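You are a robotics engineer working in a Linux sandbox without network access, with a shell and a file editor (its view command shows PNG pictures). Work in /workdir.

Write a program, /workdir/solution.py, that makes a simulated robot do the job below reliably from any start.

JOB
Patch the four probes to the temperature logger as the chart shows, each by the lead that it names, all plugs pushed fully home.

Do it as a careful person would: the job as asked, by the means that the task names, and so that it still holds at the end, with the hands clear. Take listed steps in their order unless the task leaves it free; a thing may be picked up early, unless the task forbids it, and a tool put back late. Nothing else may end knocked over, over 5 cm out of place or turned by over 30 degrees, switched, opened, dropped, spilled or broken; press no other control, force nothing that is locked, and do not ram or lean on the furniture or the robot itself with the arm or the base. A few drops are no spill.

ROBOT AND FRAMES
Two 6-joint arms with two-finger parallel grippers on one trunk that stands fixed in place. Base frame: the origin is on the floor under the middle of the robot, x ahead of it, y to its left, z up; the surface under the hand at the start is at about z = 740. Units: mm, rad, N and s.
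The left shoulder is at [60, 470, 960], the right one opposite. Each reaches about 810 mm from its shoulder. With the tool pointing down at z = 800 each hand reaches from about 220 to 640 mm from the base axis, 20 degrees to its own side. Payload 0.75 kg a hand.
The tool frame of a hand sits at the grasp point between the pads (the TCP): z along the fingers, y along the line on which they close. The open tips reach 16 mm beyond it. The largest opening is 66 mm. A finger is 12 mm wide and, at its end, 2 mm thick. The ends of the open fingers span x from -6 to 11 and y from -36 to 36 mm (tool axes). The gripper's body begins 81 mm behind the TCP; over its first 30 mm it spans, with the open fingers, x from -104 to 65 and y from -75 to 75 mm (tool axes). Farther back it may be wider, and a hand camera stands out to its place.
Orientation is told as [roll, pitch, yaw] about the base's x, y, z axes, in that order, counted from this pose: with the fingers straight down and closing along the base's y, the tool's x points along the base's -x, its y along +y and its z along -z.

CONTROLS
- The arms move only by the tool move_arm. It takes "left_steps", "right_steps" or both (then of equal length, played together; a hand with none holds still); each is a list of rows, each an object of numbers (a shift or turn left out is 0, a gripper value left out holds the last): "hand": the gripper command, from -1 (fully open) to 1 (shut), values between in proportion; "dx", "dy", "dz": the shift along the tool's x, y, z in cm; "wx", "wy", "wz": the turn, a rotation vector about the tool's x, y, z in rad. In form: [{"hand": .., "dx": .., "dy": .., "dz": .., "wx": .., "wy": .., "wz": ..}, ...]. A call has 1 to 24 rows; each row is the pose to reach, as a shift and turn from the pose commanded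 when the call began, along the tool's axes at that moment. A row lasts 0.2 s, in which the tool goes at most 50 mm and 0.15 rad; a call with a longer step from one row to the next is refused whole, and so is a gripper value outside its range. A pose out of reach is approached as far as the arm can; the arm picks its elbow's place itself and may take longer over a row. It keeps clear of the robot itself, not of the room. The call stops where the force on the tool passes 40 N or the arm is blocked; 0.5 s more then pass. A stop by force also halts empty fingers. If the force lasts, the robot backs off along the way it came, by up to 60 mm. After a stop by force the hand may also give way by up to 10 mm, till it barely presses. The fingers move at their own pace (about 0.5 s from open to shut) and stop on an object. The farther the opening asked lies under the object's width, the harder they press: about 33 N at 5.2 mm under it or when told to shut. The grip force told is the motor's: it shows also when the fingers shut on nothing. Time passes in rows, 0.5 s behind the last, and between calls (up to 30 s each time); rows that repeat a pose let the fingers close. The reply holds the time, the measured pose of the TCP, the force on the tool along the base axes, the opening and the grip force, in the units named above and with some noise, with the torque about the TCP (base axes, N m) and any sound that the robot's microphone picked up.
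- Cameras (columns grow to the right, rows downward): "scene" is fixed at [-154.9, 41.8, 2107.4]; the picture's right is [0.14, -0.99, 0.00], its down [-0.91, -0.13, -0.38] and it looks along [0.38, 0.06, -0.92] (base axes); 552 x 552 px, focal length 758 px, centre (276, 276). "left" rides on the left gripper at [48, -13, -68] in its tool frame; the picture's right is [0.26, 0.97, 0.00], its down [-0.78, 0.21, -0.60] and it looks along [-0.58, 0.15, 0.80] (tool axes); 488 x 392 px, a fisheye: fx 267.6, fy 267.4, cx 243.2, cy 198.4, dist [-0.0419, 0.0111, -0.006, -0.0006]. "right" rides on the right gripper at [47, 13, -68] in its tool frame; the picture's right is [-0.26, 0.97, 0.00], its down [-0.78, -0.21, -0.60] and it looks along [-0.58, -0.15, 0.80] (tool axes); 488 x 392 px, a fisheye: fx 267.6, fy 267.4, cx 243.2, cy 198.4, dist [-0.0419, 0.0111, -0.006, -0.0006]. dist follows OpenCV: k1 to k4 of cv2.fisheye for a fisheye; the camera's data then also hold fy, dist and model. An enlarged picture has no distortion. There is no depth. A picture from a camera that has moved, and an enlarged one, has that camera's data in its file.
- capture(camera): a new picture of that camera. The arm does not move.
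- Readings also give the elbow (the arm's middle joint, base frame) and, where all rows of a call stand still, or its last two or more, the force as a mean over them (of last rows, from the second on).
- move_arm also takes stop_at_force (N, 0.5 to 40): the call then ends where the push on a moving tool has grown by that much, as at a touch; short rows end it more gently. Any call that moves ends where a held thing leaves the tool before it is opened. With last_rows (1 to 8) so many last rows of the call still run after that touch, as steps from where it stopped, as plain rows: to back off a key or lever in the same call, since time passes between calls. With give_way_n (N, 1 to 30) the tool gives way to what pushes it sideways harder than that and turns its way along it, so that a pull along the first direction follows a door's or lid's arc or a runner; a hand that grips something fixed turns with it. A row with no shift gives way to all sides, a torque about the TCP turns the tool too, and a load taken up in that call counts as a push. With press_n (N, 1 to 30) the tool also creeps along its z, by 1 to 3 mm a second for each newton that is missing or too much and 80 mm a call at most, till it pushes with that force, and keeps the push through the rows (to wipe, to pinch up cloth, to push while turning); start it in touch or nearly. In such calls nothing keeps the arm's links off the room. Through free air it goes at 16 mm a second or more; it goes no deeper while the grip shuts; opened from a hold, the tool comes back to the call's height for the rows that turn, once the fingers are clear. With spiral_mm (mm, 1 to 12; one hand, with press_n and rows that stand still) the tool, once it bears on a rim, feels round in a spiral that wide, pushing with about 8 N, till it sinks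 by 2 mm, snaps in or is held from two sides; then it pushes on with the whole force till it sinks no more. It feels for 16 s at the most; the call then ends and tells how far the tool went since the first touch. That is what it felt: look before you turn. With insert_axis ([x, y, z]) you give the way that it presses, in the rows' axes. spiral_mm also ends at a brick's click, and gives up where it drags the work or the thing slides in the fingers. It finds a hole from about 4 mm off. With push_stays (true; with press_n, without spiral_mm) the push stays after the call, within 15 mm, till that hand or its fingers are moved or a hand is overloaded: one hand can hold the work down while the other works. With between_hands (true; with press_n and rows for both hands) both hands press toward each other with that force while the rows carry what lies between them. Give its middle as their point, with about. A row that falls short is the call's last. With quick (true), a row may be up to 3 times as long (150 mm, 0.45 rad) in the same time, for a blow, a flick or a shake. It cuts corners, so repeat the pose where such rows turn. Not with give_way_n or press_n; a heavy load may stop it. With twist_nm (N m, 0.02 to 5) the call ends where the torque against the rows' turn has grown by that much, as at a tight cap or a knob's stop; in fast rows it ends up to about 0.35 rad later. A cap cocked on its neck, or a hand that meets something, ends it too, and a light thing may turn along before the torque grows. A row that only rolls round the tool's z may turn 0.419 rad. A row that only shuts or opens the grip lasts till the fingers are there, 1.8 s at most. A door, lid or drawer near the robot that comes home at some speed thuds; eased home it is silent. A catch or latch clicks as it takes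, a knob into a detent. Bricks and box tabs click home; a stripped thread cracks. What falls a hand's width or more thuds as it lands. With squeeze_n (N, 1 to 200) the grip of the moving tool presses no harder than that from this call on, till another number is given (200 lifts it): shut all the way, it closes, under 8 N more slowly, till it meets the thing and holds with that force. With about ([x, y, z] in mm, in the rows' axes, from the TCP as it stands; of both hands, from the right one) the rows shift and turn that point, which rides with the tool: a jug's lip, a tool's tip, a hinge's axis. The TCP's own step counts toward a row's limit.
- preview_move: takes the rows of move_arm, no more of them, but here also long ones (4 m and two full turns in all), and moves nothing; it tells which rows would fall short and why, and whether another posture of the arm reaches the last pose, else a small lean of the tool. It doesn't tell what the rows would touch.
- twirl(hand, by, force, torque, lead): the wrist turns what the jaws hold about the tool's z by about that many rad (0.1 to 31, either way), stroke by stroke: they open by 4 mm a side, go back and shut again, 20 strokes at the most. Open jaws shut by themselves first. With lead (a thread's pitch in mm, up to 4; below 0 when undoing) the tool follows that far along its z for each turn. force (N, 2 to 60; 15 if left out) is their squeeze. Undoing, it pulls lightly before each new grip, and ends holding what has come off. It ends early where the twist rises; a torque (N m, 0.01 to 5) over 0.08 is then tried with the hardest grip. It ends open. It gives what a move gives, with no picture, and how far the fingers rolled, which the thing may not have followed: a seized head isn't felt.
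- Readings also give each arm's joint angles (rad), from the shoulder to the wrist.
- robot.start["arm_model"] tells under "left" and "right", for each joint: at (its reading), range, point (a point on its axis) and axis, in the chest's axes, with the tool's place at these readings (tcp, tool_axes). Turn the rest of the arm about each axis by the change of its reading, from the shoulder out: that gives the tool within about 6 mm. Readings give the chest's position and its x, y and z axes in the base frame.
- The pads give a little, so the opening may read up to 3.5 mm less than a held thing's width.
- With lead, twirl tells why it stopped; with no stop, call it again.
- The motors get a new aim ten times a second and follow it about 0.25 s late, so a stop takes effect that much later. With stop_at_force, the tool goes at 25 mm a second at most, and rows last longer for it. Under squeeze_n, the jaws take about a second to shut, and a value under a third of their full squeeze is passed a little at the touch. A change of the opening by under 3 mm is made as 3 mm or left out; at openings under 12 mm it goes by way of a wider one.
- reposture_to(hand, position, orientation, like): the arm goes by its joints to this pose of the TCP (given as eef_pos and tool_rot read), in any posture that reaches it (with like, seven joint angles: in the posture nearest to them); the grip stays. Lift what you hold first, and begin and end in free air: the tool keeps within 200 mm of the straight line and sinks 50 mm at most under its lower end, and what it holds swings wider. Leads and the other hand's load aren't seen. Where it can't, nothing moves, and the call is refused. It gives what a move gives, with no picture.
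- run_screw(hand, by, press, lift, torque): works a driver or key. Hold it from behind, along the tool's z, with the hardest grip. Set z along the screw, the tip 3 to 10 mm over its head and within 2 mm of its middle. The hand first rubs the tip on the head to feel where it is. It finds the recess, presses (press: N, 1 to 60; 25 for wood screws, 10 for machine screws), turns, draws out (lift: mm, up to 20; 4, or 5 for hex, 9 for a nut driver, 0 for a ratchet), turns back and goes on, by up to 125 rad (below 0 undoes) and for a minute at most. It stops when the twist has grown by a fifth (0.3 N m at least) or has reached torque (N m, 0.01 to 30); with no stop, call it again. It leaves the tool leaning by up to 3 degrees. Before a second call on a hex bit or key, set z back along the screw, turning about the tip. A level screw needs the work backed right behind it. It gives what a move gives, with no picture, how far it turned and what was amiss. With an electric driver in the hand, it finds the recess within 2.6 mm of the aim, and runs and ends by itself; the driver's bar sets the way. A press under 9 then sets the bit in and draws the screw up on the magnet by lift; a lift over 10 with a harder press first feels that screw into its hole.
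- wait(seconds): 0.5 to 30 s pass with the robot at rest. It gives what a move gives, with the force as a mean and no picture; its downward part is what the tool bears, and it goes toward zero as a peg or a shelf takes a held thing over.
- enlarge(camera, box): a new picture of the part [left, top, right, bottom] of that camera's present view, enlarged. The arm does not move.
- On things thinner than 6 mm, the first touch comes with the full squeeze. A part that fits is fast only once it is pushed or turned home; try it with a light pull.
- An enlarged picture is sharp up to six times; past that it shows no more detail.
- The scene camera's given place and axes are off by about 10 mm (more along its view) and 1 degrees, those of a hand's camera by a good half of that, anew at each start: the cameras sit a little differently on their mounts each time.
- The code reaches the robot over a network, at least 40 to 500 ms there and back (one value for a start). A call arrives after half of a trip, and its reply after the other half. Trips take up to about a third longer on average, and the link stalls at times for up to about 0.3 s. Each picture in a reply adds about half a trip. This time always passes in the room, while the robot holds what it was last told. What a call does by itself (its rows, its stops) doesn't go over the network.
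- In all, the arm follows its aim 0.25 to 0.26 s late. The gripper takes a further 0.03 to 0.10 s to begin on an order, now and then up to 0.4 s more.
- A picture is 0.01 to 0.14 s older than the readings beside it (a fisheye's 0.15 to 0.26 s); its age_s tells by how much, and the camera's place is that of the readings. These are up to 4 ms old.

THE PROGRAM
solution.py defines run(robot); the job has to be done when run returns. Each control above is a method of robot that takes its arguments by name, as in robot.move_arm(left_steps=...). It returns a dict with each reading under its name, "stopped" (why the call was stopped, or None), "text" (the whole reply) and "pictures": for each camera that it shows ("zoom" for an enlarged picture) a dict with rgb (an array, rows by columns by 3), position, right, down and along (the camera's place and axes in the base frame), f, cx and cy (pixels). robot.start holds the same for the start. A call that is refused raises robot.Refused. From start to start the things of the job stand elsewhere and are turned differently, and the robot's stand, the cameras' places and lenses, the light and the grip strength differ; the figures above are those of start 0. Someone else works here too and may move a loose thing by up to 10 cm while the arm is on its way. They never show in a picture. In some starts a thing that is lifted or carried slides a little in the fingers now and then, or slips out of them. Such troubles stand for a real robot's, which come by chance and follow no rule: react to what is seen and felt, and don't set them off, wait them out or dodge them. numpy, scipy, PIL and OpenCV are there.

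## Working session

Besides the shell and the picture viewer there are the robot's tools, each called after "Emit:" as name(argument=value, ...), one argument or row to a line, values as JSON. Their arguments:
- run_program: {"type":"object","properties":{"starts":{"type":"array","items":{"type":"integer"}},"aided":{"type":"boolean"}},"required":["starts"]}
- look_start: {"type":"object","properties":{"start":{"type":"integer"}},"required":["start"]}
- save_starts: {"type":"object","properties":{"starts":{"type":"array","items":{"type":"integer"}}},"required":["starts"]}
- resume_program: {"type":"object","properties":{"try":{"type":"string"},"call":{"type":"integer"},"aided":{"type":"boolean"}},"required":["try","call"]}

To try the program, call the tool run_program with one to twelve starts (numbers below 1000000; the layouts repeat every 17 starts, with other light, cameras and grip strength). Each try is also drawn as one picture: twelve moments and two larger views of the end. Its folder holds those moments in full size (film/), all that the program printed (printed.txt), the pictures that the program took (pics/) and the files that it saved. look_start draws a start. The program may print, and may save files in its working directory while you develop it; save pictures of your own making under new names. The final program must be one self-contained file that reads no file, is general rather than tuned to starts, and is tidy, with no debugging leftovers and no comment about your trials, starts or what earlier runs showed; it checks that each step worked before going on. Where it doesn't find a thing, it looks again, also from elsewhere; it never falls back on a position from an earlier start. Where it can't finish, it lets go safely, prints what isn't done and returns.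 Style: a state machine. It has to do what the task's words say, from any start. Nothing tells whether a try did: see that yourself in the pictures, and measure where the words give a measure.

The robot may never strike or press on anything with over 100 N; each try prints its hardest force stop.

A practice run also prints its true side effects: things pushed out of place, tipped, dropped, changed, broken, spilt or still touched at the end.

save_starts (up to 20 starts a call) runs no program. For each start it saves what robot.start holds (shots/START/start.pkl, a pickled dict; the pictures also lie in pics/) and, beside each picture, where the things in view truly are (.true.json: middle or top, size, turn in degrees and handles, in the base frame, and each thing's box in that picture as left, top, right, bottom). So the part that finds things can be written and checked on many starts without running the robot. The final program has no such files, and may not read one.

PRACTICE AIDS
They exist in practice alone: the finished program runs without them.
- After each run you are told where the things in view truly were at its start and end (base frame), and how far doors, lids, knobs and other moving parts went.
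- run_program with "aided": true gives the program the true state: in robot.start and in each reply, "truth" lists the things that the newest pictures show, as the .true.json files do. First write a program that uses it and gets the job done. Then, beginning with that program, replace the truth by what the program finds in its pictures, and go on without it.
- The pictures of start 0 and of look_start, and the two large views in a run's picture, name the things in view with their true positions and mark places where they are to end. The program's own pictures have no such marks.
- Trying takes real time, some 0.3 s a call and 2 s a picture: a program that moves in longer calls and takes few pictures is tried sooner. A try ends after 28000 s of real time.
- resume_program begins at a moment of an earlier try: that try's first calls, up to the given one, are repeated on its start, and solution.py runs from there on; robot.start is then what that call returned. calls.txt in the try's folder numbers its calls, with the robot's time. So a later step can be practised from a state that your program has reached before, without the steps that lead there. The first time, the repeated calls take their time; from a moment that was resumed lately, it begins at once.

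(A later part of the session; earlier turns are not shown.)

```bash
cd /workdir && sed -n 60,90p src/c_models.py; cat src/e_vision.py src/f_chart.py
```

```text
def behind_block(points, eye, low, high):
    """Which points an upright block, given by two corners, hides from the eye."""
    sight = points - eye
    sight = np.where(np.abs(sight) < 1e-6, 1e-6, sight)
    first, second = (low - eye) / sight, (high - eye) / sight
    enter, leave = np.minimum(first, second).max(1), np.maximum(first, second).min(1)
    return (enter < leave) & (enter < 1) & (leave > 0)


def behind_plug(points, eye, margin):
    """Which points (plug frame) a plug's body hides from the eye."""
    return behind_block(points, eye, -PLUG_HALF - margin, PLUG_HALF + margin)


def behind_rod(points, eye, xs, radii):
    """Which points (plug frame) a round part on the plug's axis hides from the eye."""
    share = np.linspace(0.6, 0.995, 80)[:, None]
    spots = eye + share * (points - eye)[:, None]
    radius = np.interp(spots[..., 0], xs, radii, left=0, right=0)
    return np.any(norm(spots[..., 1:], axis=-1) < radius, 1)


def plug_outline(eye, colour):
    """The silhouette of a plug's rounded body and of its boot, from an eye in the plug's frame."""
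    mix = COLOURS[colour].mix
    core, body = PLUG_HALF - PLUG_ROUND, []
    for k, axis in enumerate(np.eye(3)):
        others = [i for i in range(3) if i != k]
        for signs in grid((1, -1), (1, -1)):
# --------------------------------------------------------------------------- finding things in pictures

def in_sight(view, points, margin=1.0):
    """Which points lie in a hand camera's picture and are not hidden by its fingers."""
    to_tool = inv(view.tool)
    hidden = behind_fingers(apply(to_tool, points), apply(to_tool, view.eye), view.gap, margin)
    return view.holds(view.project(points)) & ~hidden


def pixel_scale(view, point):
    """Pixels to a millimetre at a point."""
    return view.focal[0] / max((point - view.eye) @ view.pose[:3, 2], 1.0)


def table_tint(view, boxes):
    """Gains for red, green and blue that turn the table in a picture middle grey; None if it hardly shows."""
    height, width = view.rgb.shape[:2]
    pixels = grid(np.arange(6, width, 12), np.arange(6, height, 12))
    rays = view.rays(pixels)
    points = view.eye + rays * (TABLE_Z - view.eye[2]) / np.minimum(rays[:, 2:], -1e-3)
    bare = in_sight(view, points, 3) & (points[:, 0] > 230) & (points[:, 0] < 600) & (np.abs(points[:, 1] - 30) < 550)
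    for box in boxes:
        bare &= ~box.hides(points, view.eye)
    if bare.sum() < 80:
        return None
    colours = sample(view.rgb, pixels[bare]) + 1
    return 150 / np.median(colours[colours.sum(1) >= np.percentile(colours.sum(1), 40)], 0)


def fit_fingers(view):
    """Where the fingers truly are, as seen by a camera that sits a little off on its mount."""
    image, outline = 100 * np.log(smooth(view.rgb, 0.7) + 30), finger_outline(view.gap)
    steps = np.arange(-13.5, 13.6, 1.5)
    _, start = best_shift(view, image, outline, view.tool, grid(steps, steps, steps) @ view.tool[:3, :3].T, 5)
    return fit_outline(view, image, lambda pose: outline, view.tool, view.pose, [0.007] * 3 + [6] * 3,
                       (12, 8, 5, 3, 2, 1.5), start)


def find_socket_row(view, pale):
    """A first guess at a box's pose: four rings in a row, at the sockets' height."""
    cell = 1.5
    xs, ys = np.arange(340, 680, cell), np.arange(-450, 600, cell)
    centres = grid(xs, ys, [TABLE_Z + SOCKET_Z])
    shown = view.holds(view.project(centres), 8)
    pixels = view.project(centres[shown])
    left, up = (view.project(centres[shown] + axis) - pixels for axis in (Y, Z))
    image = np.log(smooth(view.rgb.mean(-1), 0.8) + 20)

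    def circle(radius):
        spots = [pixels + radius * (np.cos(a) * left + np.sin(a) * up) for a in np.arange(8) * np.pi / 4]
        return np.array([map_coordinates(image, spot.T[::-1], order=1, mode="nearest") for spot in spots])

    hole, bright, rim = circle(0.8).mean(0), circle(6.3), circle(9.9)
    likeness = np.zeros(len(centres), np.float32)
    likeness[shown] = np.maximum(np.sort(bright, 0)[1] - hole, 0) * np.maximum(np.median(bright - rim, 0), 0)
    likeness[shown] *= (np.median(circle(14), 0) > np.log(20 + 66)) == pale
    likeness = cv2.dilate(likeness.reshape(len(xs), len(ys)), np.ones((3, 3))) ** 0.25
    best = -1.0, None
    for yaw, scale in grid(np.radians(np.arange(-30, 30.1, 1.5)), np.arange(0.92, 1.09, 0.02)):
        steps = [np.rint(scale * apply(turn(yaw * Z), socket_place(k))[:2] / cell).astype(int) for k in range(4)]
        total = sum(np.roll(likeness, -step, (0, 1)) for step in steps)
        if total.max() > best[0]:
            middle = view.eye + (centres[total.argmax()] - view.eye) / scale
            best = total.max(), frame(middle) @ turn(yaw * Z)
    return best[1]


def fit_sockets(view, guess, pale, spread, reach, indices=range(4)):
    """Refine a box's pose by its rings."""
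    outline = np.concatenate([socket_outline(index, pale) for index in indices])
    image = 100 * np.log(smooth(view.rgb, 0.8) + 30)
    pivot = guess @ frame(np.mean([socket_place(index) for index in indices], 0))
    reaches = np.r_[np.geomspace(max(reach * pixel_scale(view, pivot[:3, 3]), 2), 1.5, 5), 1.5]
    return fit_outline(view, image, lambda pose: outline[in_sight(view, apply(pose, outline[:, 0]))],
                       guess, pivot, spread, reaches)


def fit_ring_past_plug(view, box, pale, index, plug, span):
    """Shift a box, by up to span (mm) across the line of sight, by what shows of one ring past a plug."""
    outline, image = socket_outline(index, pale), 100 * np.log(smooth(view.rgb, 0.8) + 30)
    centre, eye = apply(box, socket_place(index)), apply(inv(plug), view.eye)

    def outline_at(pose):
        points = apply(pose, outline[:, 0])
        local = apply(inv(plug), points)
        covered = behind_plug(local, eye, 0.4) | behind_rod(local, eye, (15, 25.4), (2.9, 2.9))
        return outline[in_sight(view, points, 0.5) & ~covered]

    sight, scale, start = unit(centre - view.eye), pixel_scale(view, centre), None
    across = unit(np.cross(Z, sight))
    axes = np.stack([across, np.cross(sight, across), sight], 1)
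    if len(outline_at(box)) >= 8:
        steps = np.arange(-span, span + 0.1, 0.5)
        start = best_shift(view, image, outline_at(box), box, grid(steps, steps, [0]) @ axes.T, 0.5 * scale)[1]
    return fit_outline(view, image, outline_at, box, frame(centre, axes), [1e-3] * 3 + [span, span, 0.3],
                       (4, 3, 2, 2), start)


def shown_outline(view, colour, pose):
    outline = plug_outline(apply(inv(pose), view.eye), colour)
    return outline[in_sight(view, apply(pose, outline[:, 0]), -0.5)]


def fit_plug(view, colour, guess, spread, reach, rough=None):
    """Refine a plug's pose; reach (mm) is how far its edges may lie from where they are expected.

    rough holds poses and shifts in the base frame, the best of which is taken to begin with.
    """
    image, scale, start = 16 * np.sqrt(smooth(view.rgb, 0.9) + 8), pixel_scale(view, guess[:3, 3]), None
    if rough:
        tries = [(shown_outline(view, colour, pose)[::2], pose) for pose in rough[0]]
        tries = [best_shift(view, image, outline, pose, rough[1], scale) for outline, pose in tries if len(outline)]
        start = max(tries, key=lambda tried: tried[0], default=(0, None))[1]
    reaches = np.r_[np.geomspace(max(reach * scale, 3), 2, 6), 2]
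    return fit_outline(view, image, lambda pose: shown_outline(view, colour, pose),
                       guess, guess, spread, reaches, start)


def fit_lying_plug(view, colour, guess, span, depth):
    """A plug that is within span (mm) of a guess in the picture and within depth along the line of sight."""
    sight = unit(guess[:3, 3] - view.eye)
    across = unit(np.cross(sight, guess[:3, 0]))
    steps = np.arange(-span, span + 0.1, 1.25)
    shifts = grid(steps, steps, [-depth, 0, depth]) @ np.array([across, np.cross(sight, across), sight])
    poses = [guess @ turn(yaw * Z) for yaw in (-0.16, -0.08, 0, 0.08, 0.16)]
    return fit_plug(view, colour, guess, [0.06, 0.06, 0.3] + [10] * 3, 2, (poses, shifts))


def fit_held_plug(view, colour, held, loose):
    """A plug between the pads; if loose, it may have slid or turned there since it was last seen."""
    guess = view.tool @ held
    if not loose:
        return fit_plug(view, colour, guess, [0.03, 0.08, 0.02, 2, 0.6, 2], 1.5)
    shifts = grid(np.arange(-11, 11.1, 1.1), [0], np.arange(-6.6, 6.7, 1.1)) @ guess[:3, :3].T
    poses = [guess @ turn(pitch * Y) for pitch in np.arange(-0.48, 0.49, 0.08)]
    return fit_plug(view, colour, guess, [0.1, 0.3, 0.04, 6, 1, 6], 1.5, (poses, shifts))


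def fit_seated_plug(view, colour, home):
    """A plug at its socket, and how far it stands out of its place there.

    Its distance from the camera is less sure than its bearing, so that is judged by the line of sight to its front.
    """
    poses = [home @ turn(roll * X) for roll in (0, -0.4, 0.4, 0.8)]
    shifts = np.outer(np.arange(-9, 1.1, 0.75), home[:3, 0])
    fit = fit_plug(view, colour, home, [0.5, 0.03, 0.05, 5, 1, 3], 2, (poses, shifts))
    front = PLUG_HALF[0] * X
    sight = apply(fit.pose, front) - view.eye
    meeting = np.linalg.lstsq(np.stack([home[:3, 0], sight], 1), apply(home, front) - view.eye, rcond=None)[0]
    return fit, meeting[0]


def colours_at(view, colour, points):
    """Of the points in sight, which show a lead's own colour and which another lead's."""
    points = points[in_sight(view, points)]
    if len(points) < 15:
        return np.zeros((2, 1), bool)
    masks = colour_masks(sample(view.rgb, view.project(points))[None])
    return masks[colour], np.any([mask for name, mask in masks.items() if name != colour], 0)


def is_crossed(view, colour, pose):
    """Whether another lead's cord runs over a plug or its boot."""
    along, across = grid(np.arange(-31, 15.1), np.linspace(-0.7, 0.7, 5)).T
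    radius = np.interp(along, [-25, -15.1, -15], [*BOOT_RADII, PLUG_HALF[2]])
    return colours_at(view, colour, apply(pose, np.stack([along, across * radius, radius], 1)))[1].mean() > 0.08


def made_out(view, colour, fit):
    """Whether a fit shows a plug; glare can take most of the colour off its top."""
    own, other = colours_at(view, colour, apply(fit.pose, grid(range(-13, 14, 2), range(-4, 5, 2), [PLUG_HALF[2]])))
    share = own.mean() / max(1 - other.mean(), 0.4)
    log("  found", fit.found.mean(), "share", share)
    return share > 0.1 and fit.found.mean() + 0.3 * share > 0.58


def disc(radius):
    return cv2.getStructuringElement(cv2.MORPH_ELLIPSE, (2 * radius + 1,) * 2)


def colour_masks(rgb):
    """For each lead's colour, where a white-balanced picture shows it."""
    rgb = smooth(rgb, 0.6)
    chroma = rgb[..., 0] - rgb[..., 1] + 1j * (rgb[..., 1] - rgb[..., 2])
    vivid = np.abs(chroma) / np.minimum(12 + 0.18 * rgb.max(-1), 30)
    return {name: (vivid > look.vivid) & (np.abs(np.angle(chroma * np.exp(-1j * np.radians(look.hue)))) < 0.45)
            for name, look in COLOURS.items()}


Sighting = namedtuple("Sighting", "pose score")


class TableMap:
    """Pictures laid flat on the table, a millimetre to a cell: rows run along x, columns along y."""

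    def __init__(self, views, low, high, height, boxes, border=18):
        self.corner, self.eye = np.array([*low, height], float), views[0].eye
        xs, ys = np.arange(low[0], high[0]), np.arange(low[1], high[1])
        points = grid(xs, ys, [height])
        rgb = np.full((len(points), 3), 150, np.float32)
        covered = np.zeros(len(points), np.uint8)
        for view in views:
            pixels = view.project(points)
            seen = view.holds(pixels)
            covered |= seen
            for box in boxes:
                seen &= ~box.hides(points, view.eye, -12)
            blur = 0.3 * pixel_scale(view, points[len(points) // 2 + len(ys) // 2])
            rgb[seen] = sample(smooth(view.rgb, blur), pixels[seen])
        self.rgb = rgb.reshape(len(xs), len(ys), 3)
        self.masks = colour_masks(self.rgb)
        self.inland = cv2.erode(covered.reshape(len(xs), len(ys)), disc(border), borderValue=0) > 0

    def points(self, mask):
        return self.corner + np.pad(np.argwhere(mask), ((0, 0), (0, 1)))

    def clutter(self, colour):
        """Points of all leads but one."""
        return self.points(np.any([mask for name, mask in self.masks.items() if name != colour], 0))

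    def cord_spots(self, colour):
        """Poses along a lead's cord, where it runs straight and no other lead is near."""
        cord, clutter = self.points(self.masks[colour]), self.clutter(colour)
        spots = []
        for point in cord[::12]:
            near = cord[norm(cord - point, axis=1) < 13]
            if len(near) > 40 and np.all(norm(clutter - point, axis=1) > 19):
                spreads, axes = np.linalg.eigh(np.cov(near[:, :2].T))
                if spreads[0] < 5 and spreads[1] > 35:
                    spots.append(frame(near.mean(0)) @ turn(np.arctan2(axes[1, 1], axes[0, 1]) * Z))
        return spots

    def plugs(self, colour):
        """What looks like plugs of a colour, the best first."""
        mask = cv2.morphologyEx(self.masks[colour].astype(np.float32), cv2.MORPH_CLOSE, disc(5))
        dark = np.clip((90 - self.rgb.max(-1)) / 40, 0, 1)
        solid = cv2.blur(mask, (13, 13)) > 0.7
        count, labels = cv2.connectedComponents(cv2.dilate(solid.astype(np.uint8), np.ones((9, 9))))
        sightings = []
        for label in range(1, count):
            cells = np.argwhere(labels == label)
            if len(cells) > 2500 or not self.inland[tuple(cells.mean(0).astype(int))]:
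                continue
            low = np.maximum(cells.min(0) - 48, 0)
            window = tuple(slice(a, b) for a, b in zip(low, cells.max(0) + 49))
            best = 0.0, None
            for yaw in np.arange(0, 2 * np.pi, np.pi / 24):
                shape, boot = plug_stencils(yaw)
                scores = cv2.filter2D(mask[window], -1, shape) + cv2.filter2D(dark[window], -1, boot)
                scores *= labels[window] == label
                if scores.max() > best[0]:
                    cell = low + np.unravel_index(scores.argmax(), scores.shape)
                    best = scores.max(), frame(self.corner + [*cell, 0]) @ turn(yaw * Z)
            if best[0] > 0.6:
                sightings.append(Sighting(best[1], best[0]))
        return sorted(sightings, key=lambda sighting: -sighting.score)

    def lies_over(self, upper, lower):
        """Whether one colour's cord cuts another's in two, and so crosses over it."""
        def pieces(mask):
            _, _, stats, _ = cv2.connectedComponentsWithStats(mask.astype(np.uint8))
            return np.sum(stats[1:, cv2.CC_STAT_AREA] > 40)

        under = cv2.dilate(self.masks[lower].astype(np.uint8), np.ones((2, 2)))
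        over = cv2.dilate(self.masks[upper].astype(np.uint8), np.ones((5, 5)))
        bridge = over & cv2.dilate(under, np.ones((31, 31)))
        _, labels = cv2.connectedComponents(under | bridge)
        return any(pieces(under & (labels == label)) > 1 for label in np.unique(labels[under > 0]))


def plug_stencils(yaw):
    """Weights for a lead's colour and for black round a plug that points along yaw."""
    cells = np.arange(-46, 47)
    x, y = apply(turn(-yaw * Z), grid(cells, cells, [0]))[:, :2].T

    def patch(back, front, inner, outer):
        inside = (x >= back) & (x <= front) & (np.abs(y) >= inner) & (np.abs(y) <= outer)
        return (inside / inside.sum()).reshape(len(cells), -1).astype(np.float32)

    body = 0.25 * patch(-14.5, 14.5, 0, 2.5) + 0.75 * patch(-14.5, 14.5, 3.5, 6.5)
    bare = 0.6 * patch(-15, 15, 11, 15) + 0.3 * patch(18, 24, 0, 7) + 0.3 * patch(-24, -18, 0, 7)
    cord = 0.5 * (patch(-44, -27, 0, 7) - patch(27, 44, 0, 7))
    return body - bare + cord, 0.15 * (patch(-24, -17, 0, 3) - patch(17, 24, 0, 3))
# --------------------------------------------------------------------------- reading the chart

def word_shape(rgb):
    """The lettering in an upright patch, cut to its bounds and scaled to a common size."""
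    grey = smooth(rgb.mean(-1), 0.7)
    light_ink = np.mean(grey) > np.median(grey)
    ink = cv2.morphologyEx(grey, cv2.MORPH_TOPHAT if light_ink else cv2.MORPH_BLACKHAT, disc(len(grey) // 5))
    ink = np.clip(ink / max(np.percentile(ink, 97), 1e-3), 0, 1)
    rows = np.flatnonzero(np.mean(ink > 0.5, 1) > 0.3 * np.mean(ink > 0.5, 1).max())
    if len(rows) < 4:
        return np.zeros(16 * 72)
    runs = np.split(rows, np.flatnonzero(np.diff(rows) > 3) + 1)
    rows = max(runs, key=len)
    ink = ink[rows[0]:rows[-1] + 1]
    columns = np.flatnonzero(np.mean(ink > 0.5, 0) > 0.08)
    shape = smooth(cv2.resize(ink[:, columns[0]:columns[-1] + 1], (72, 16), interpolation=cv2.INTER_AREA), 1.2)
    return unit(shape.ravel() - shape.mean())


def label_shape(view, socket):
    """The lettering above a socket."""
    spots = grid([0], np.arange(27, -27, -0.3), np.arange(36, 16, -0.3)).reshape(180, -1, 3).swapaxes(0, 1)
    return word_shape(sample(view.rgb, view.project(apply(socket, spots))))


def find_chart_rows(view):
    """The colours of the chart's bars from the top down, and the map from (along a bar, row) to pixels."""
    paper = view.rgb.reshape(-1, 3)
    paper = np.median(paper[paper.sum(1) >= np.percentile(paper.sum(1), 85)], 0)
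    ahead = view.eye + 500 * view.rays(np.array(view.rgb.shape[1::-1]) / 2)
    up, right = view.project([ahead + Z, ahead - Y]) - view.project(ahead)
    candidates = []
    for colour, mask in colour_masks(view.rgb * (190 / paper)).items():
        count, labels, stats, _ = cv2.connectedComponentsWithStats(mask.astype(np.uint8))
        bars = []
        for label in sorted(range(1, count), key=lambda k: -stats[k, cv2.CC_STAT_AREA])[:5]:
            pixels = np.argwhere(labels == label)[:, ::-1].astype(float)
            if len(pixels) > 60:
                axis = np.linalg.eigh(np.cov(pixels.T))[1][:, 1]
                along = (pixels - pixels.mean(0)) @ axis * np.sign(axis @ right)
                ends = np.outer([along.min(), along.max()], axis * np.sign(axis @ right))
                bars.append((colour, pixels.mean(0) + ends))
        candidates.append(bars)
    lattice, best = grid(range(4), (0, 1))[:, ::-1].astype(np.float32), (0.03, None)
    for bars in product(*candidates):
        bars = sorted(bars, key=lambda bar: -bar[1].mean(0) @ up)
        ends = np.concatenate([bar[1] for bar in bars]).astype(np.float32)
        warp = cv2.findHomography(lattice, ends)[0]
        if warp is not None:
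            miss = np.abs(cv2.perspectiveTransform(lattice[None], warp)[0] - ends).max() / norm(ends[1] - ends[0])
            if miss < best[0]:
                best = miss, ([bar[0] for bar in bars], warp)
    return best[1]


def on_chart(warp, alongs, rows):
    spots = np.stack(np.meshgrid(alongs, rows), -1).astype(np.float32)
    return cv2.perspectiveTransform(spots, warp)


def read_chart(view, labels):
    """For each colour, its socket on the probe box and on the logger; None where that is not plain.

    labels holds the shapes of the four labels of each box, the probe box's first.
    """
    rows = find_chart_rows(view)
    if rows is None:
        return None
    colours, warp = rows
    columns = []
    for shapes, alongs in zip(labels, (np.arange(-1.09, -0.04, 0.005), np.arange(1.02, 1.58, 0.005))):
        words = [word_shape(sample(view.rgb, on_chart(warp, alongs, row + np.arange(-0.5, 0.3, 0.015))))
                 for row in range(4)]
        likeness = np.array(words) @ np.transpose(shapes)
        ranking = sorted(permutations(range(4)), key=lambda order: -likeness[range(4), order].sum())
        best, second = (likeness[range(4), order] for order in ranking[:2])
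        if np.sort(best)[1] < 0.75 or best.sum() - second.sum() < 0.05:
            return None
        columns.append(ranking[0])
    return dict(zip(colours, zip(*columns)))
```

```bash
cd /workdir && cat src/g_plan.py; sed -n 1,260p src/z_run.py
```

```text
# --------------------------------------------------------------------------- planning grips and places

TILT = 0.40                 # the hand leans back from the pin by this much, to stay clear of the box's face
TILTS = (0.27, TILT, 0.55)  # the steepest reaches farthest
ALONG = -3.0                # mm from the middle of a plug toward its pin where the fingertips take it
PIN_TIP = (PLUG_HALF[0] + PIN_LENGTH) * X
EASE = 0.08                 # rad that a planned pose must leave to every joint
WIDE = 34.0                 # the opening with which a hand comes up to a plug
CRAMPED = 65.0              # a plug that lies nearer to a box's face is hard to grip under a seated one
BOOT_ALONG = -28.0          # where the fingertips take a plug that lies too close to a box to get round its body
HOVER = 100.0               # mm back along the fingers from where a plug is looked at first

# tool is the hand's pose in the levelled plug's frame. A rolled hand's lower finger meets the table early, so
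# it stays back by rise (mm) till the fingers have closed from gap to snug.
# A flipped grip is from the pin's side; like one by the boot, it only serves to move the plug.
Grip = namedtuple("Grip", "tool gap snug rise flipped by_boot cost")


def grip_pose(along=ALONG, deep=3.3, tilt=TILT, roll=0.0, yaw=0.0):
    """The hand in a plug's frame, with the fingertips deep (mm) past the plug's axis."""
    return (frame(along * X) @ turn(yaw * Z) @ turn(roll * X) @ tool_pose(-deep * Z, 0, tilt)
            @ frame([-0.5, 0, -TIP_Z]))


def grip_figures(held):
    """For a plug's pose in the tool: how far along it the fingertips are, how deep, and the hand's tilt."""
    along = apply(inv(held), [0.5, 0, TIP_Z])[0]
    return np.array([along, TIP_Z - held[2, 3] - along * held[2, 0], np.arcsin(held[2, 0])])


def well_held(held):
    along, deep, tilt = grip_figures(held)
    return -12 < along < 9 and deep > -0.5 and tilt < 0.8


def untwisted(held):
    """A plug's pose in the tool, rolled about its pin till it is square to the pads; and the roll taken out."""
    pin = held[:3, 0]
    up = unit(np.cross(pin, Y * np.sign(held[1, 1])))
    square = frame(held[:3, 3], np.stack([pin, np.cross(up, pin), up], 1))
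    return square, np.arctan2(held[:3, 1] @ up, held[:3, 2] @ up)


def between_pads(held, gap):
    """How a plug comes to lie in the tool, as untwisted gives it; a wide gap means a grip across its edges."""
    square, twist = untwisted(held)
    square[:3, 0], square[1, 3] = unit(square[:3, 0] * (1 - Y)), 0
    most = max(gap - 13.3, 0) / 8
    return untwisted(square)[0], float(np.clip(twist, -most, most))


def backed(tool, distance):
    return tool @ frame(-distance * Z)


def levelled(plug):
    return frame(plug[:3, 3]) @ turn(heading(plug) * Z)


def before(socket, standoff, roll=0.0):
    """The pose of a plug whose tip stands off a socket by so many mm."""
    return socket @ frame(-PIN_TIP - standoff * X) @ turn(roll * X)


def insertion_roll(arm, socket, pale, held):
    """The least roll about the pin with which an arm can push a held plug home; None if there is none."""
    top = arm.boxes[pale].high[2]
    for roll in sorted(np.arange(-0.7, 0.71, 0.05), key=abs):
        hull = apply(before(np.eye(4), -PIN_LENGTH, roll) @ inv(held), gripper_hull(13))
        tools = [raised(before(socket, standoff, roll), up) @ inv(held) for standoff, up in ((25, 45), (-22, 0))]
        if np.all((hull[:, 0] < -1) | (hull[:, 2] > top + 2)) and all(arm.ease(tool, 13) > EASE for tool in tools):
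            return roll
    return None


def as_carried(along, tilt):
    """A plug's pose in the tool after a planned grip: the cord's pull takes some of the tilt out."""
    return inv(grip_pose(along + 2, 4.5, tilt - 0.11))


def unwound(arm, tool, yaw):
    """Whether the wrist gets from the heading 0 to a pose by turning through yaw, not the other way round."""
    straight = arm.linkage.solve(tool_pose(tool[:3, 3]))
    return straight is None or abs(arm.angles(tool)[5] - straight[5] - arm.side * yaw) < 2.5


def plan_grip(arm, plug, side, obstacles, suits, clutter=np.zeros((0, 3)), shun=()):
    """The best grip on a lying plug; side is 1 for a lead's left end. None if it is out of reach.

    suits(along, tilt) tells whether a grip will do for putting the plug in; clutter holds the points
    of other leads, shun the grips that have failed.
    """
    yaw = wrapped(heading(plug), side * np.pi / 2)
    level = levelled(plug)
    clutter = apply(inv(level), clutter) * [1, 1, 0]
    clearance = arm.clearance(plug[None, :3, 3])
    near = clearance < 130 or plug[0, 3] < STAND_FRONT + 100
    holds = [*product(ALONG + np.array([0, -4, 4, 8]), (11, 6), (False, True))]
    holds += [(BOOT_ALONG, 11, False)] * bool(clearance < 28)
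    choices = []
    for flipped, skew, tilt, roll in product((0, 1), (0, -0.25, 0.25), TILTS,
                                             np.arange(-0.6, 0.61, 0.1) if near else (0, -0.2, 0.2, -0.4, 0.4)):
        cost = 12 * flipped + 8 * abs(skew) + 10 * abs(tilt - TILT) + 3 * abs(roll) + 12 * roll ** 2
        choices.append((cost, flipped, skew - side * np.pi * flipped, tilt, roll))
    best = None
    for base, flipped, skew, tilt, roll in sorted(choices):
        if best and base >= best.cost:
            break
        tool = level @ grip_pose(0, 2, tilt, roll, skew)
        if arm.ease(tool, 0) < 0 or arm.ease(backed(tool, 50), WIDE) < EASE or not unwound(arm, tool, yaw + skew):
            continue
        for along, spare, high in holds:
            by_boot = along == BOOT_ALONG
            width = 6.5 if by_boot else 14 + 7 * abs(np.sin(roll)) + 10 * abs(np.sin(skew))
            gap, snug = width + spare, width + 2.5
            sink = (snug / 2 + 1) * abs(np.sin(roll)) + 5 * np.sin(tilt) + (4.7 if high else 1.0)
            grip = grip_pose(-along if flipped and not by_boot else along, (PLUG_HALF[2] - sink) / np.cos(roll),
                             tilt, roll, skew)
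            if arm.ease(level @ grip, gap) < EASE:
                continue
            x, y, _ = apply(turn(-skew * Z), clutter - apply(grip, TIP_Z * Z)).T
            under = np.sum((np.abs(x) < 7) & (np.abs(y) < gap / 2 + 3.5))
            hull = gripper_hull(round(gap))
            wanted = np.clip(0.15 * (TIP_Z - hull[:, 2]), 1, 12)
            squeeze = max(np.max(wanted - block.distances(apply(level @ grip, hull))) for block in obstacles)
            cost = (base + 0.12 * abs(along - ALONG) + 0.4 * (11 - spare) + high * (2 + 20 * abs(roll))
                    + min(under, 120) * (0.03 if high else 0.15) + 1.5 * max(squeeze, 0)
                    + (2 if by_boot else 6 * (not flipped and not suits(along, tilt)))
                    + 3 * sum(np.exp(-norm((level @ grip - failed)[:3, 3]) / 4) for failed in shun))
            if best is None or cost < best.cost:
                best = Grip(grip, gap, snug, (gap - snug) / 2 * abs(np.tan(roll)), bool(flipped), by_boot, cost)
    return best


def cord_grip(arm, table_map, colour, near):
    """The hand's pose that takes a cord off the table, as near to a place as may be; None if there is none."""
    for spot in sorted(table_map.cord_spots(colour), key=lambda spot: norm((spot[:3, 3] - near)[:2])):
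        yaw = wrapped(2 * heading(spot), arm.side) / 2
        tool = frame([*spot[:2, 3], arm.floor - PLUG_HALF[2]]) @ grip_pose(0, -1, 0.15, 0, yaw)
        if (arm.clearance(apply(tool, gripper_hull(round(WIDE)))) > 12 and arm.clearance(spot[None, :3, 3]) > CRAMPED
                and min(arm.ease(backed(tool, back), WIDE) for back in (0, 60)) > EASE):
            return tool
    return None


def way_out(arm, plug):
    """The shift that takes a plug from beside a box or the stand out into the open."""
    return X * (max(STAND_FRONT + 80 - plug[0, 3], 0) - max(CRAMPED + 10 - arm.clearance(plug[None, :3, 3]), 0))


def first_easy(arm, poses, gap=None):
    """The first of some poses that an arm reaches with ease, or else the easiest."""
    best = 0.0, None
    for pose in poses:
        best = max(best, (arm.ease(pose, gap), pose), key=lambda choice: choice[0])
        if best[0] > EASE:
            break
    if best[1] is None:
        raise Setback("a pose is out of reach")
    return best[1]


def lookout(arm, place, tilt):
    """A pose for a picture, drawn toward the arm's shoulder as far as need be."""
    homeward = np.array([200, arm.side * 380, place[2]]) - place
    return first_easy(arm, (tool_pose(place + share * homeward, 0, tilt) for share in np.arange(0, 1.01, 0.1)))


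def free_spot(arm, held, side, taker, anchor, clutter):
    """Where an arm can lay a held plug so that the taker can grip it well; anchor is the lead's other end."""
    here, nearest = (arm.pose @ held)[:3, 3], cKDTree(clutter[:, :2]) if len(clutter) else None
    face = min(box.pose[0, 3] for box in arm.boxes.values())
    spots = grid(face - np.arange(100, 221, 15), here[1] + np.arange(-300, 301, 15), [arm.floor])
    room = np.minimum(nearest.query(spots[:, :2])[0], 45) if nearest else np.full(len(spots), 45)
    costs = norm(spots - here, axis=1) / 100 + (45 - room) / 8 + np.maximum(norm(spots - anchor, axis=1) - 490, 0)
    for spot in spots[np.argsort(costs)]:
        away = np.arctan2(*(spot - anchor)[1::-1])
        for yaw in sorted(side * np.radians([80, 55, 30]), key=lambda yaw: abs(wrapped(yaw - away))):
            plug = frame(spot) @ turn(yaw * Z)
            if (min(arm.ease(raised(plug @ inv(held), up)) for up in (0, 60)) > EASE
                    and min(taker.ease(backed(plug @ grip_pose(), back), WIDE) for back in (0, HOVER)) > 2 * EASE):
                return plug
    raise Setback("there is no free place to lay a plug down")
# --------------------------------------------------------------------------- the job

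OPEN = FULL_GAP
HOLDING = (10.0, 15.8)      # the openings that the fingers read round one plug
HANDS_APART = 260.0
MOST_APART = 470.0          # the two plugs of a lead, with some slack left in its cord
MOST_SETBACKS = 16          # for one plug
SEATED = 9.2                # mm of pin in the socket, as seen; a plug that has not latched stands out farther
# Forces into the socket, to the left and upward: a plug that sticks is rocked as the push grows.
PUSHES = [(1, 0, 0), (3, 0, 0), (6, 0, 0), (10, 0, 0), (13, 0, 0), (16, 0, 0), (18, 0, 0), (19, 0, -4), (20, 0, -7),
          (21, 0, 5), (22, 4, 0), (23, -4, 0), (24, 0, -7), (26, 0, 8), (28, 0, 0), (30, 0, 0)]


class State(Enum):
    CALIBRATE = auto()
    FIND_BOXES = auto()
    READ_CHART = auto()
    MEASURE_SOCKETS = auto()
    SURVEY = auto()
    APPROACH = auto()
    GRIP = auto()
    LIFT = auto()
    BRING = auto()
    ALIGN = auto()
    PUSH = auto()
    RELEASE = auto()
    LAY_DOWN = auto()
    DRAG = auto()
    RECOVER = auto()
    INSPECT = auto()
    REGRIP = auto()
    FINISH = auto()
    DONE = auto()


class End:
    """One end of a lead, and the socket that it is meant for."""

    def __init__(self, colour, pale, index):
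        self.colour, self.pale, self.index, self.side = colour, pale, index, 1 if pale else -1
        self.arm = self.box = None          # the arm that reaches the socket, and the box's pose as it reads it
        self.sightings = {}                 # by arm, where the plug was last seen lying
        self.holder = self.held = None      # the arm that has the plug, and the plug's pose in its tool, as seen
        self.twist = 0.0                    # how far it is rolled there about its pin, beyond that pose
        self.tilt, self.roll = TILT, 0.0    # how the hand leans, and is rolled about the pin, to put it in
        self.grip, self.failed_grips = None, []
        self.setbacks = self.misses = 0     # in all, and while trying to grip it where it lies now
        self.crossed = False                # another lead's cord runs over it
        self.in_the_way = False             # to be moved aside before another lead is put in
        self.home = False

    def __str__(self):
        return f"the {self.colour} plug for socket {self.index + 1} of the {'probe box' if self.pale else 'logger'}"

    @property
    def socket(self):
        return self.box @ frame(socket_place(self.index))

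    @property
    def gripped(self):
        """The plug's pose in the tool, less the error with which that hand's camera sees it."""
        return frame(-self.holder.bias) @ self.held

    @property
    def plug(self):
        return self.holder.pose @ self.gripped

    @property
    def tip(self):
        """The pin's tip in the socket's frame."""
        return apply(inv(self.socket) @ self.plug, PIN_TIP)

    def sighting(self, arm):
        """Where an arm has seen the plug lying, or else the other arm."""
        return self.sightings.get(arm, next(iter(self.sightings.values())))

    def tool_at(self, standoff, height=0.0):
        """The hand's pose that holds the pin square before its socket."""
        return raised(before(self.socket, standoff, self.roll), height) @ inv(self.gripped)

    @property
    def place(self):
        """Roughly where the plug is, if that is known."""
        if self.holder:
            return self.plug[:3, 3]
        if self.home:
            return apply(self.socket, -PLUG_HALF[0] * X)
        return next((pose[:3, 3] for pose in self.sightings.values()), None)


class Job:
    """Each state is a method that returns the next state, or raises Setback."""

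    def __init__(self, robot):
        self.robot = robot
        self.left, self.right = self.arms = Arm(robot, "left"), Arm(robot, "right")
        self.labels, self.maps = {}, {}
        self.ends = []                      # all eight
        self.picks = []                     # the (end, arm) still to be gripped for the lead in hand
        self.end = None                     # the one being worked on
        self.setbacks = 0                   # in all
        self.stalls = 0                     # setbacks since the work last got on
        self.inspections = 0

    def run(self, state=State.CALIBRATE):
        while state is not State.DONE:
            log(state.name, self.end)
            try:
                state = getattr(self, state.name.lower())()
            except (Setback, self.robot.Refused, np.linalg.LinAlgError) as trouble:
                log("SETBACK", trouble)
                state = self.after_setback(state, trouble)

    def after_setback(self, state, trouble):
        print(f"{state.name.lower()}: {trouble}")
        self.setbacks += 1
        self.stalls += 1
        if state is State.FINISH:
            return State.DONE
        if state.value < State.SURVEY.value:
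            return state if self.setbacks < 4 else State.FINISH
        if self.end:
            self.end.setbacks += 1
            self.end.misses += state in (State.APPROACH, State.GRIP)
        return State.RECOVER if self.setbacks < 80 else State.FINISH

    def other(self, arm):
        return self.right if arm is self.left else self.left

    def mate(self, end):
        return next(mate for mate in self.ends if mate.colour == end.colour and mate is not end)

    def in_hand(self):
        return [end for end in self.ends if end.holder]

    def perch(self, arm, variant=0):
        """Where an arm waits, high over its half of the table, which its camera then overlooks."""
        x, y = arm.boxes[arm.side > 0].pose[:2, 3] if arm.boxes else (500, 70 + arm.side * 150)
        forward, outward = ((0, 0), (70, -90), (40, 110), (-30, -60))[variant % 4]
        return lookout(arm, np.array([max(x - 255 + forward, 185), y + arm.side * (100 + outward), 1130]), 0.12)

    # ---- getting to know the bench

    def calibrate(self):
        """Find out how each camera sits on its hand, by the look of the fingers."""
        best = {arm: 0.0 for arm in self.arms}
        for x, y in ((280, 400), (250, 300), (330, 480)):
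            arms = [arm for arm in self.arms if best[arm] < 0.9]
            if arms:
                go({arm: [tool_pose([x, arm.side * y, 940])] for arm in arms}, gap=50)
            for arm in arms:
                view = arm.look(apply(arm.pose, finger_outline(arm.gap)[:, 0]), 10)
                fit = fit_fingers(view)
                log("fingers", arm.name, fit.found.mean(), (inv(fit.pose) @ view.pose)[:3, 3])
                if fit.found.mean() > best[arm]:
                    best[arm], arm.fix = fit.found.mean(), inv(arm.mount) @ inv(fit.pose) @ view.pose
                    note("fix", (arm.name, arm.fix))
        if min(best.values()) < 0.55:
            raise Setback("a camera does not show its fingers clearly")
        return State.FIND_BOXES

    def locate_box(self, arm, pale, guesses):
        """Look for a box at each guess in turn. Returns it and a close view of its face, or None twice."""
        for x, y in guesses:
            for _ in range(2):
                arm.go(lookout(arm, np.array([x - 160, y, 1000]), 0.55), gap=OPEN)
                rough = find_socket_row(arm.look(grid([x - 70, x + 70], [y - 200, y + 200], [780]), 15), pale)
                view = arm.look(apply(rough, grid([0], [-112, 112], [-12, 38])))
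                fit = fit_sockets(view, rough, pale, [0.05] * 3 + [15] * 3, 2.5)
                met = fit.found.sum() / len(socket_outline(0, pale))
                log("box", arm.name, pale, fit.pose[:3, 3], met)
                if met > 3.3:
                    return Box(fit.pose, pale), view
                if met < 1.5:
                    break
                x, y = fit.pose[:2, 3]
        return None, None

    def find_boxes(self):
        for arm in self.arms:
            pale, middle = arm.side > 0, 80 + arm.side * 160
            box, view = self.locate_box(arm, pale, [(510, middle + shift) for shift in (0, 150, -150)])
            if box is None:
                raise Setback(f"the {'probe box' if pale else 'logger'} is not to be seen")
            arm.boxes[pale] = box
            self.labels[pale] = [label_shape(view, box.socket(index)) for index in range(4)]
            arm.go(self.perch(arm, 2))
        for arm in self.arms:
            known = self.other(arm).boxes[arm.side < 0]
            arm.boxes[known.pale] = self.locate_box(arm, known.pale, [known.pose[:2, 3]])[0] or known
            arm.go(self.perch(arm, 2))
        return State.READ_CHART

    def read_chart(self):
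        middle = np.mean([box.pose[:3, 3] for box in self.left.boxes.values()], 0)
        for arm, aside, tilt in product(self.arms, (70, -40, 170), (1.1, 1.25)):
            arm.go(lookout(arm, np.array([middle[0] - 140, middle[1] + arm.side * aside, 1090]), tilt))
            view = arm.look(grid([middle[0] + 230], middle[1] + np.array([-330, 380]), [800, 1020]))
            rows = find_chart_rows(view)
            if rows:
                corners = on_chart(rows[1], (-1.2, 1.7), (-0.8, 3.6)).reshape(-1, 2)
                view = arm.look(view.eye + 500 * view.rays(corners))
            patches = read_chart(view, [self.labels[True], self.labels[False]])
            arm.go(self.perch(arm, 2))
            if patches:
                print("chart:", ", ".join(f"probe {a + 1} - {name} - CH {b + 1}" for name, (a, b) in patches.items()))
                self.ends = [End(colour, pale, index) for colour, sockets in patches.items()
                             for pale, index in zip((True, False), sockets)]
                return State.MEASURE_SOCKETS
        raise Setback("the chart cannot be read")

    def measure_sockets(self):
        """Give each socket an arm that reaches it, and let that arm see it from where it will work."""
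        for end in self.ends:
            ways = []
            for arm, tilt in product(self.arms, TILTS[1:]):
                socket = arm.boxes[end.pale].socket(end.index)
                roll = insertion_roll(arm, frame(8 * X) @ socket, end.pale, as_carried(ALONG, tilt))
                if roll is not None:
                    ways.append((abs(roll) + 0.5 * (arm.side != end.side) + tilt, arm, tilt, roll))
            if not ways:
                raise Setback(f"no arm reaches the socket of {end}")
            _, end.arm, end.tilt, end.roll = min(ways, key=lambda way: way[0])
            end.box = end.arm.boxes[end.pale].pose
        for arm in self.arms:
            for end in sorted((end for end in self.ends if end.arm is arm), key=lambda end: -end.socket[1, 3]):
                arm.go(raised(before(end.socket, 40, end.roll), 15) @ grip_pose(tilt=end.tilt), gap=OPEN)
                view = arm.look(apply(end.socket, grid([0], [-PITCH, PITCH], [0])), 22)
                steps = np.arange(-15, 15.1, 1.0)
                _, rough = best_shift(view, 100 * np.log(view.rgb + 30), socket_outline(end.index, end.pale), end.box,
                                      grid([-5, 0, 5], steps, steps), 0.8 * pixel_scale(view, end.socket[:3, 3]))
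                near = [index for index in range(4) if abs(index - end.index) < 2]
                fit = fit_sockets(view, rough, end.pale, [0.03] * 3 + [8] * 3, 2, near)
                log("socket", end, arm.name, end.roll, (fit.pose - end.box)[:3, 3], np.degrees(rotvec(fit.pose)), fit.found.mean(), len(fit.found))
                if fit.found.mean() < 0.7:
                    raise Setback(f"the socket of {end} is not to be seen")
                end.box = fit.pose
            arm.go(self.perch(arm))
        return State.SURVEY

    # ---- taking up a lead

    def map_table(self, arms, variant):
        """Look at the table from above and note where each loose plug lies."""
        go({arm: [self.perch(arm, variant)] for arm in arms}, gap=OPEN)
        for arm in arms:
            face, y = arm.boxes[arm.side > 0].pose[0, 3], arm.pose[1, 3]
            views = [arm.look(grid([face - 310, face + 40], [y + a, y + b], [TABLE_Z])) for a, b in ((-280, 15), (-15, 280))]
            self.maps[arm] = TableMap(views, (face - 370, y - 340), (face + 140, y + 340), arm.table + 7, arm.boxes.values())
        for colour in COLOURS:
            lead = [end for end in self.ends if end.colour == colour]
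            loose = [end for end in lead if not end.home and not end.holder]
            found = []
            for score, arm, pose in sorted(((plug.score, arm, plug.pose) for arm in arms
                                            for plug in self.maps[arm].plugs(colour)), key=lambda seen: -seen[0]):
                sight = unit(pose[:3, 3] - self.maps[arm].eye)
                if any(norm(np.cross(sight, end.place - pose[:3, 3])) < 40 for end in lead if end not in loose):
                    continue
                same = [seen for seen in found if any(gap_between(pose, other)[0] < 50 for other in seen.values())]
                if same:
```

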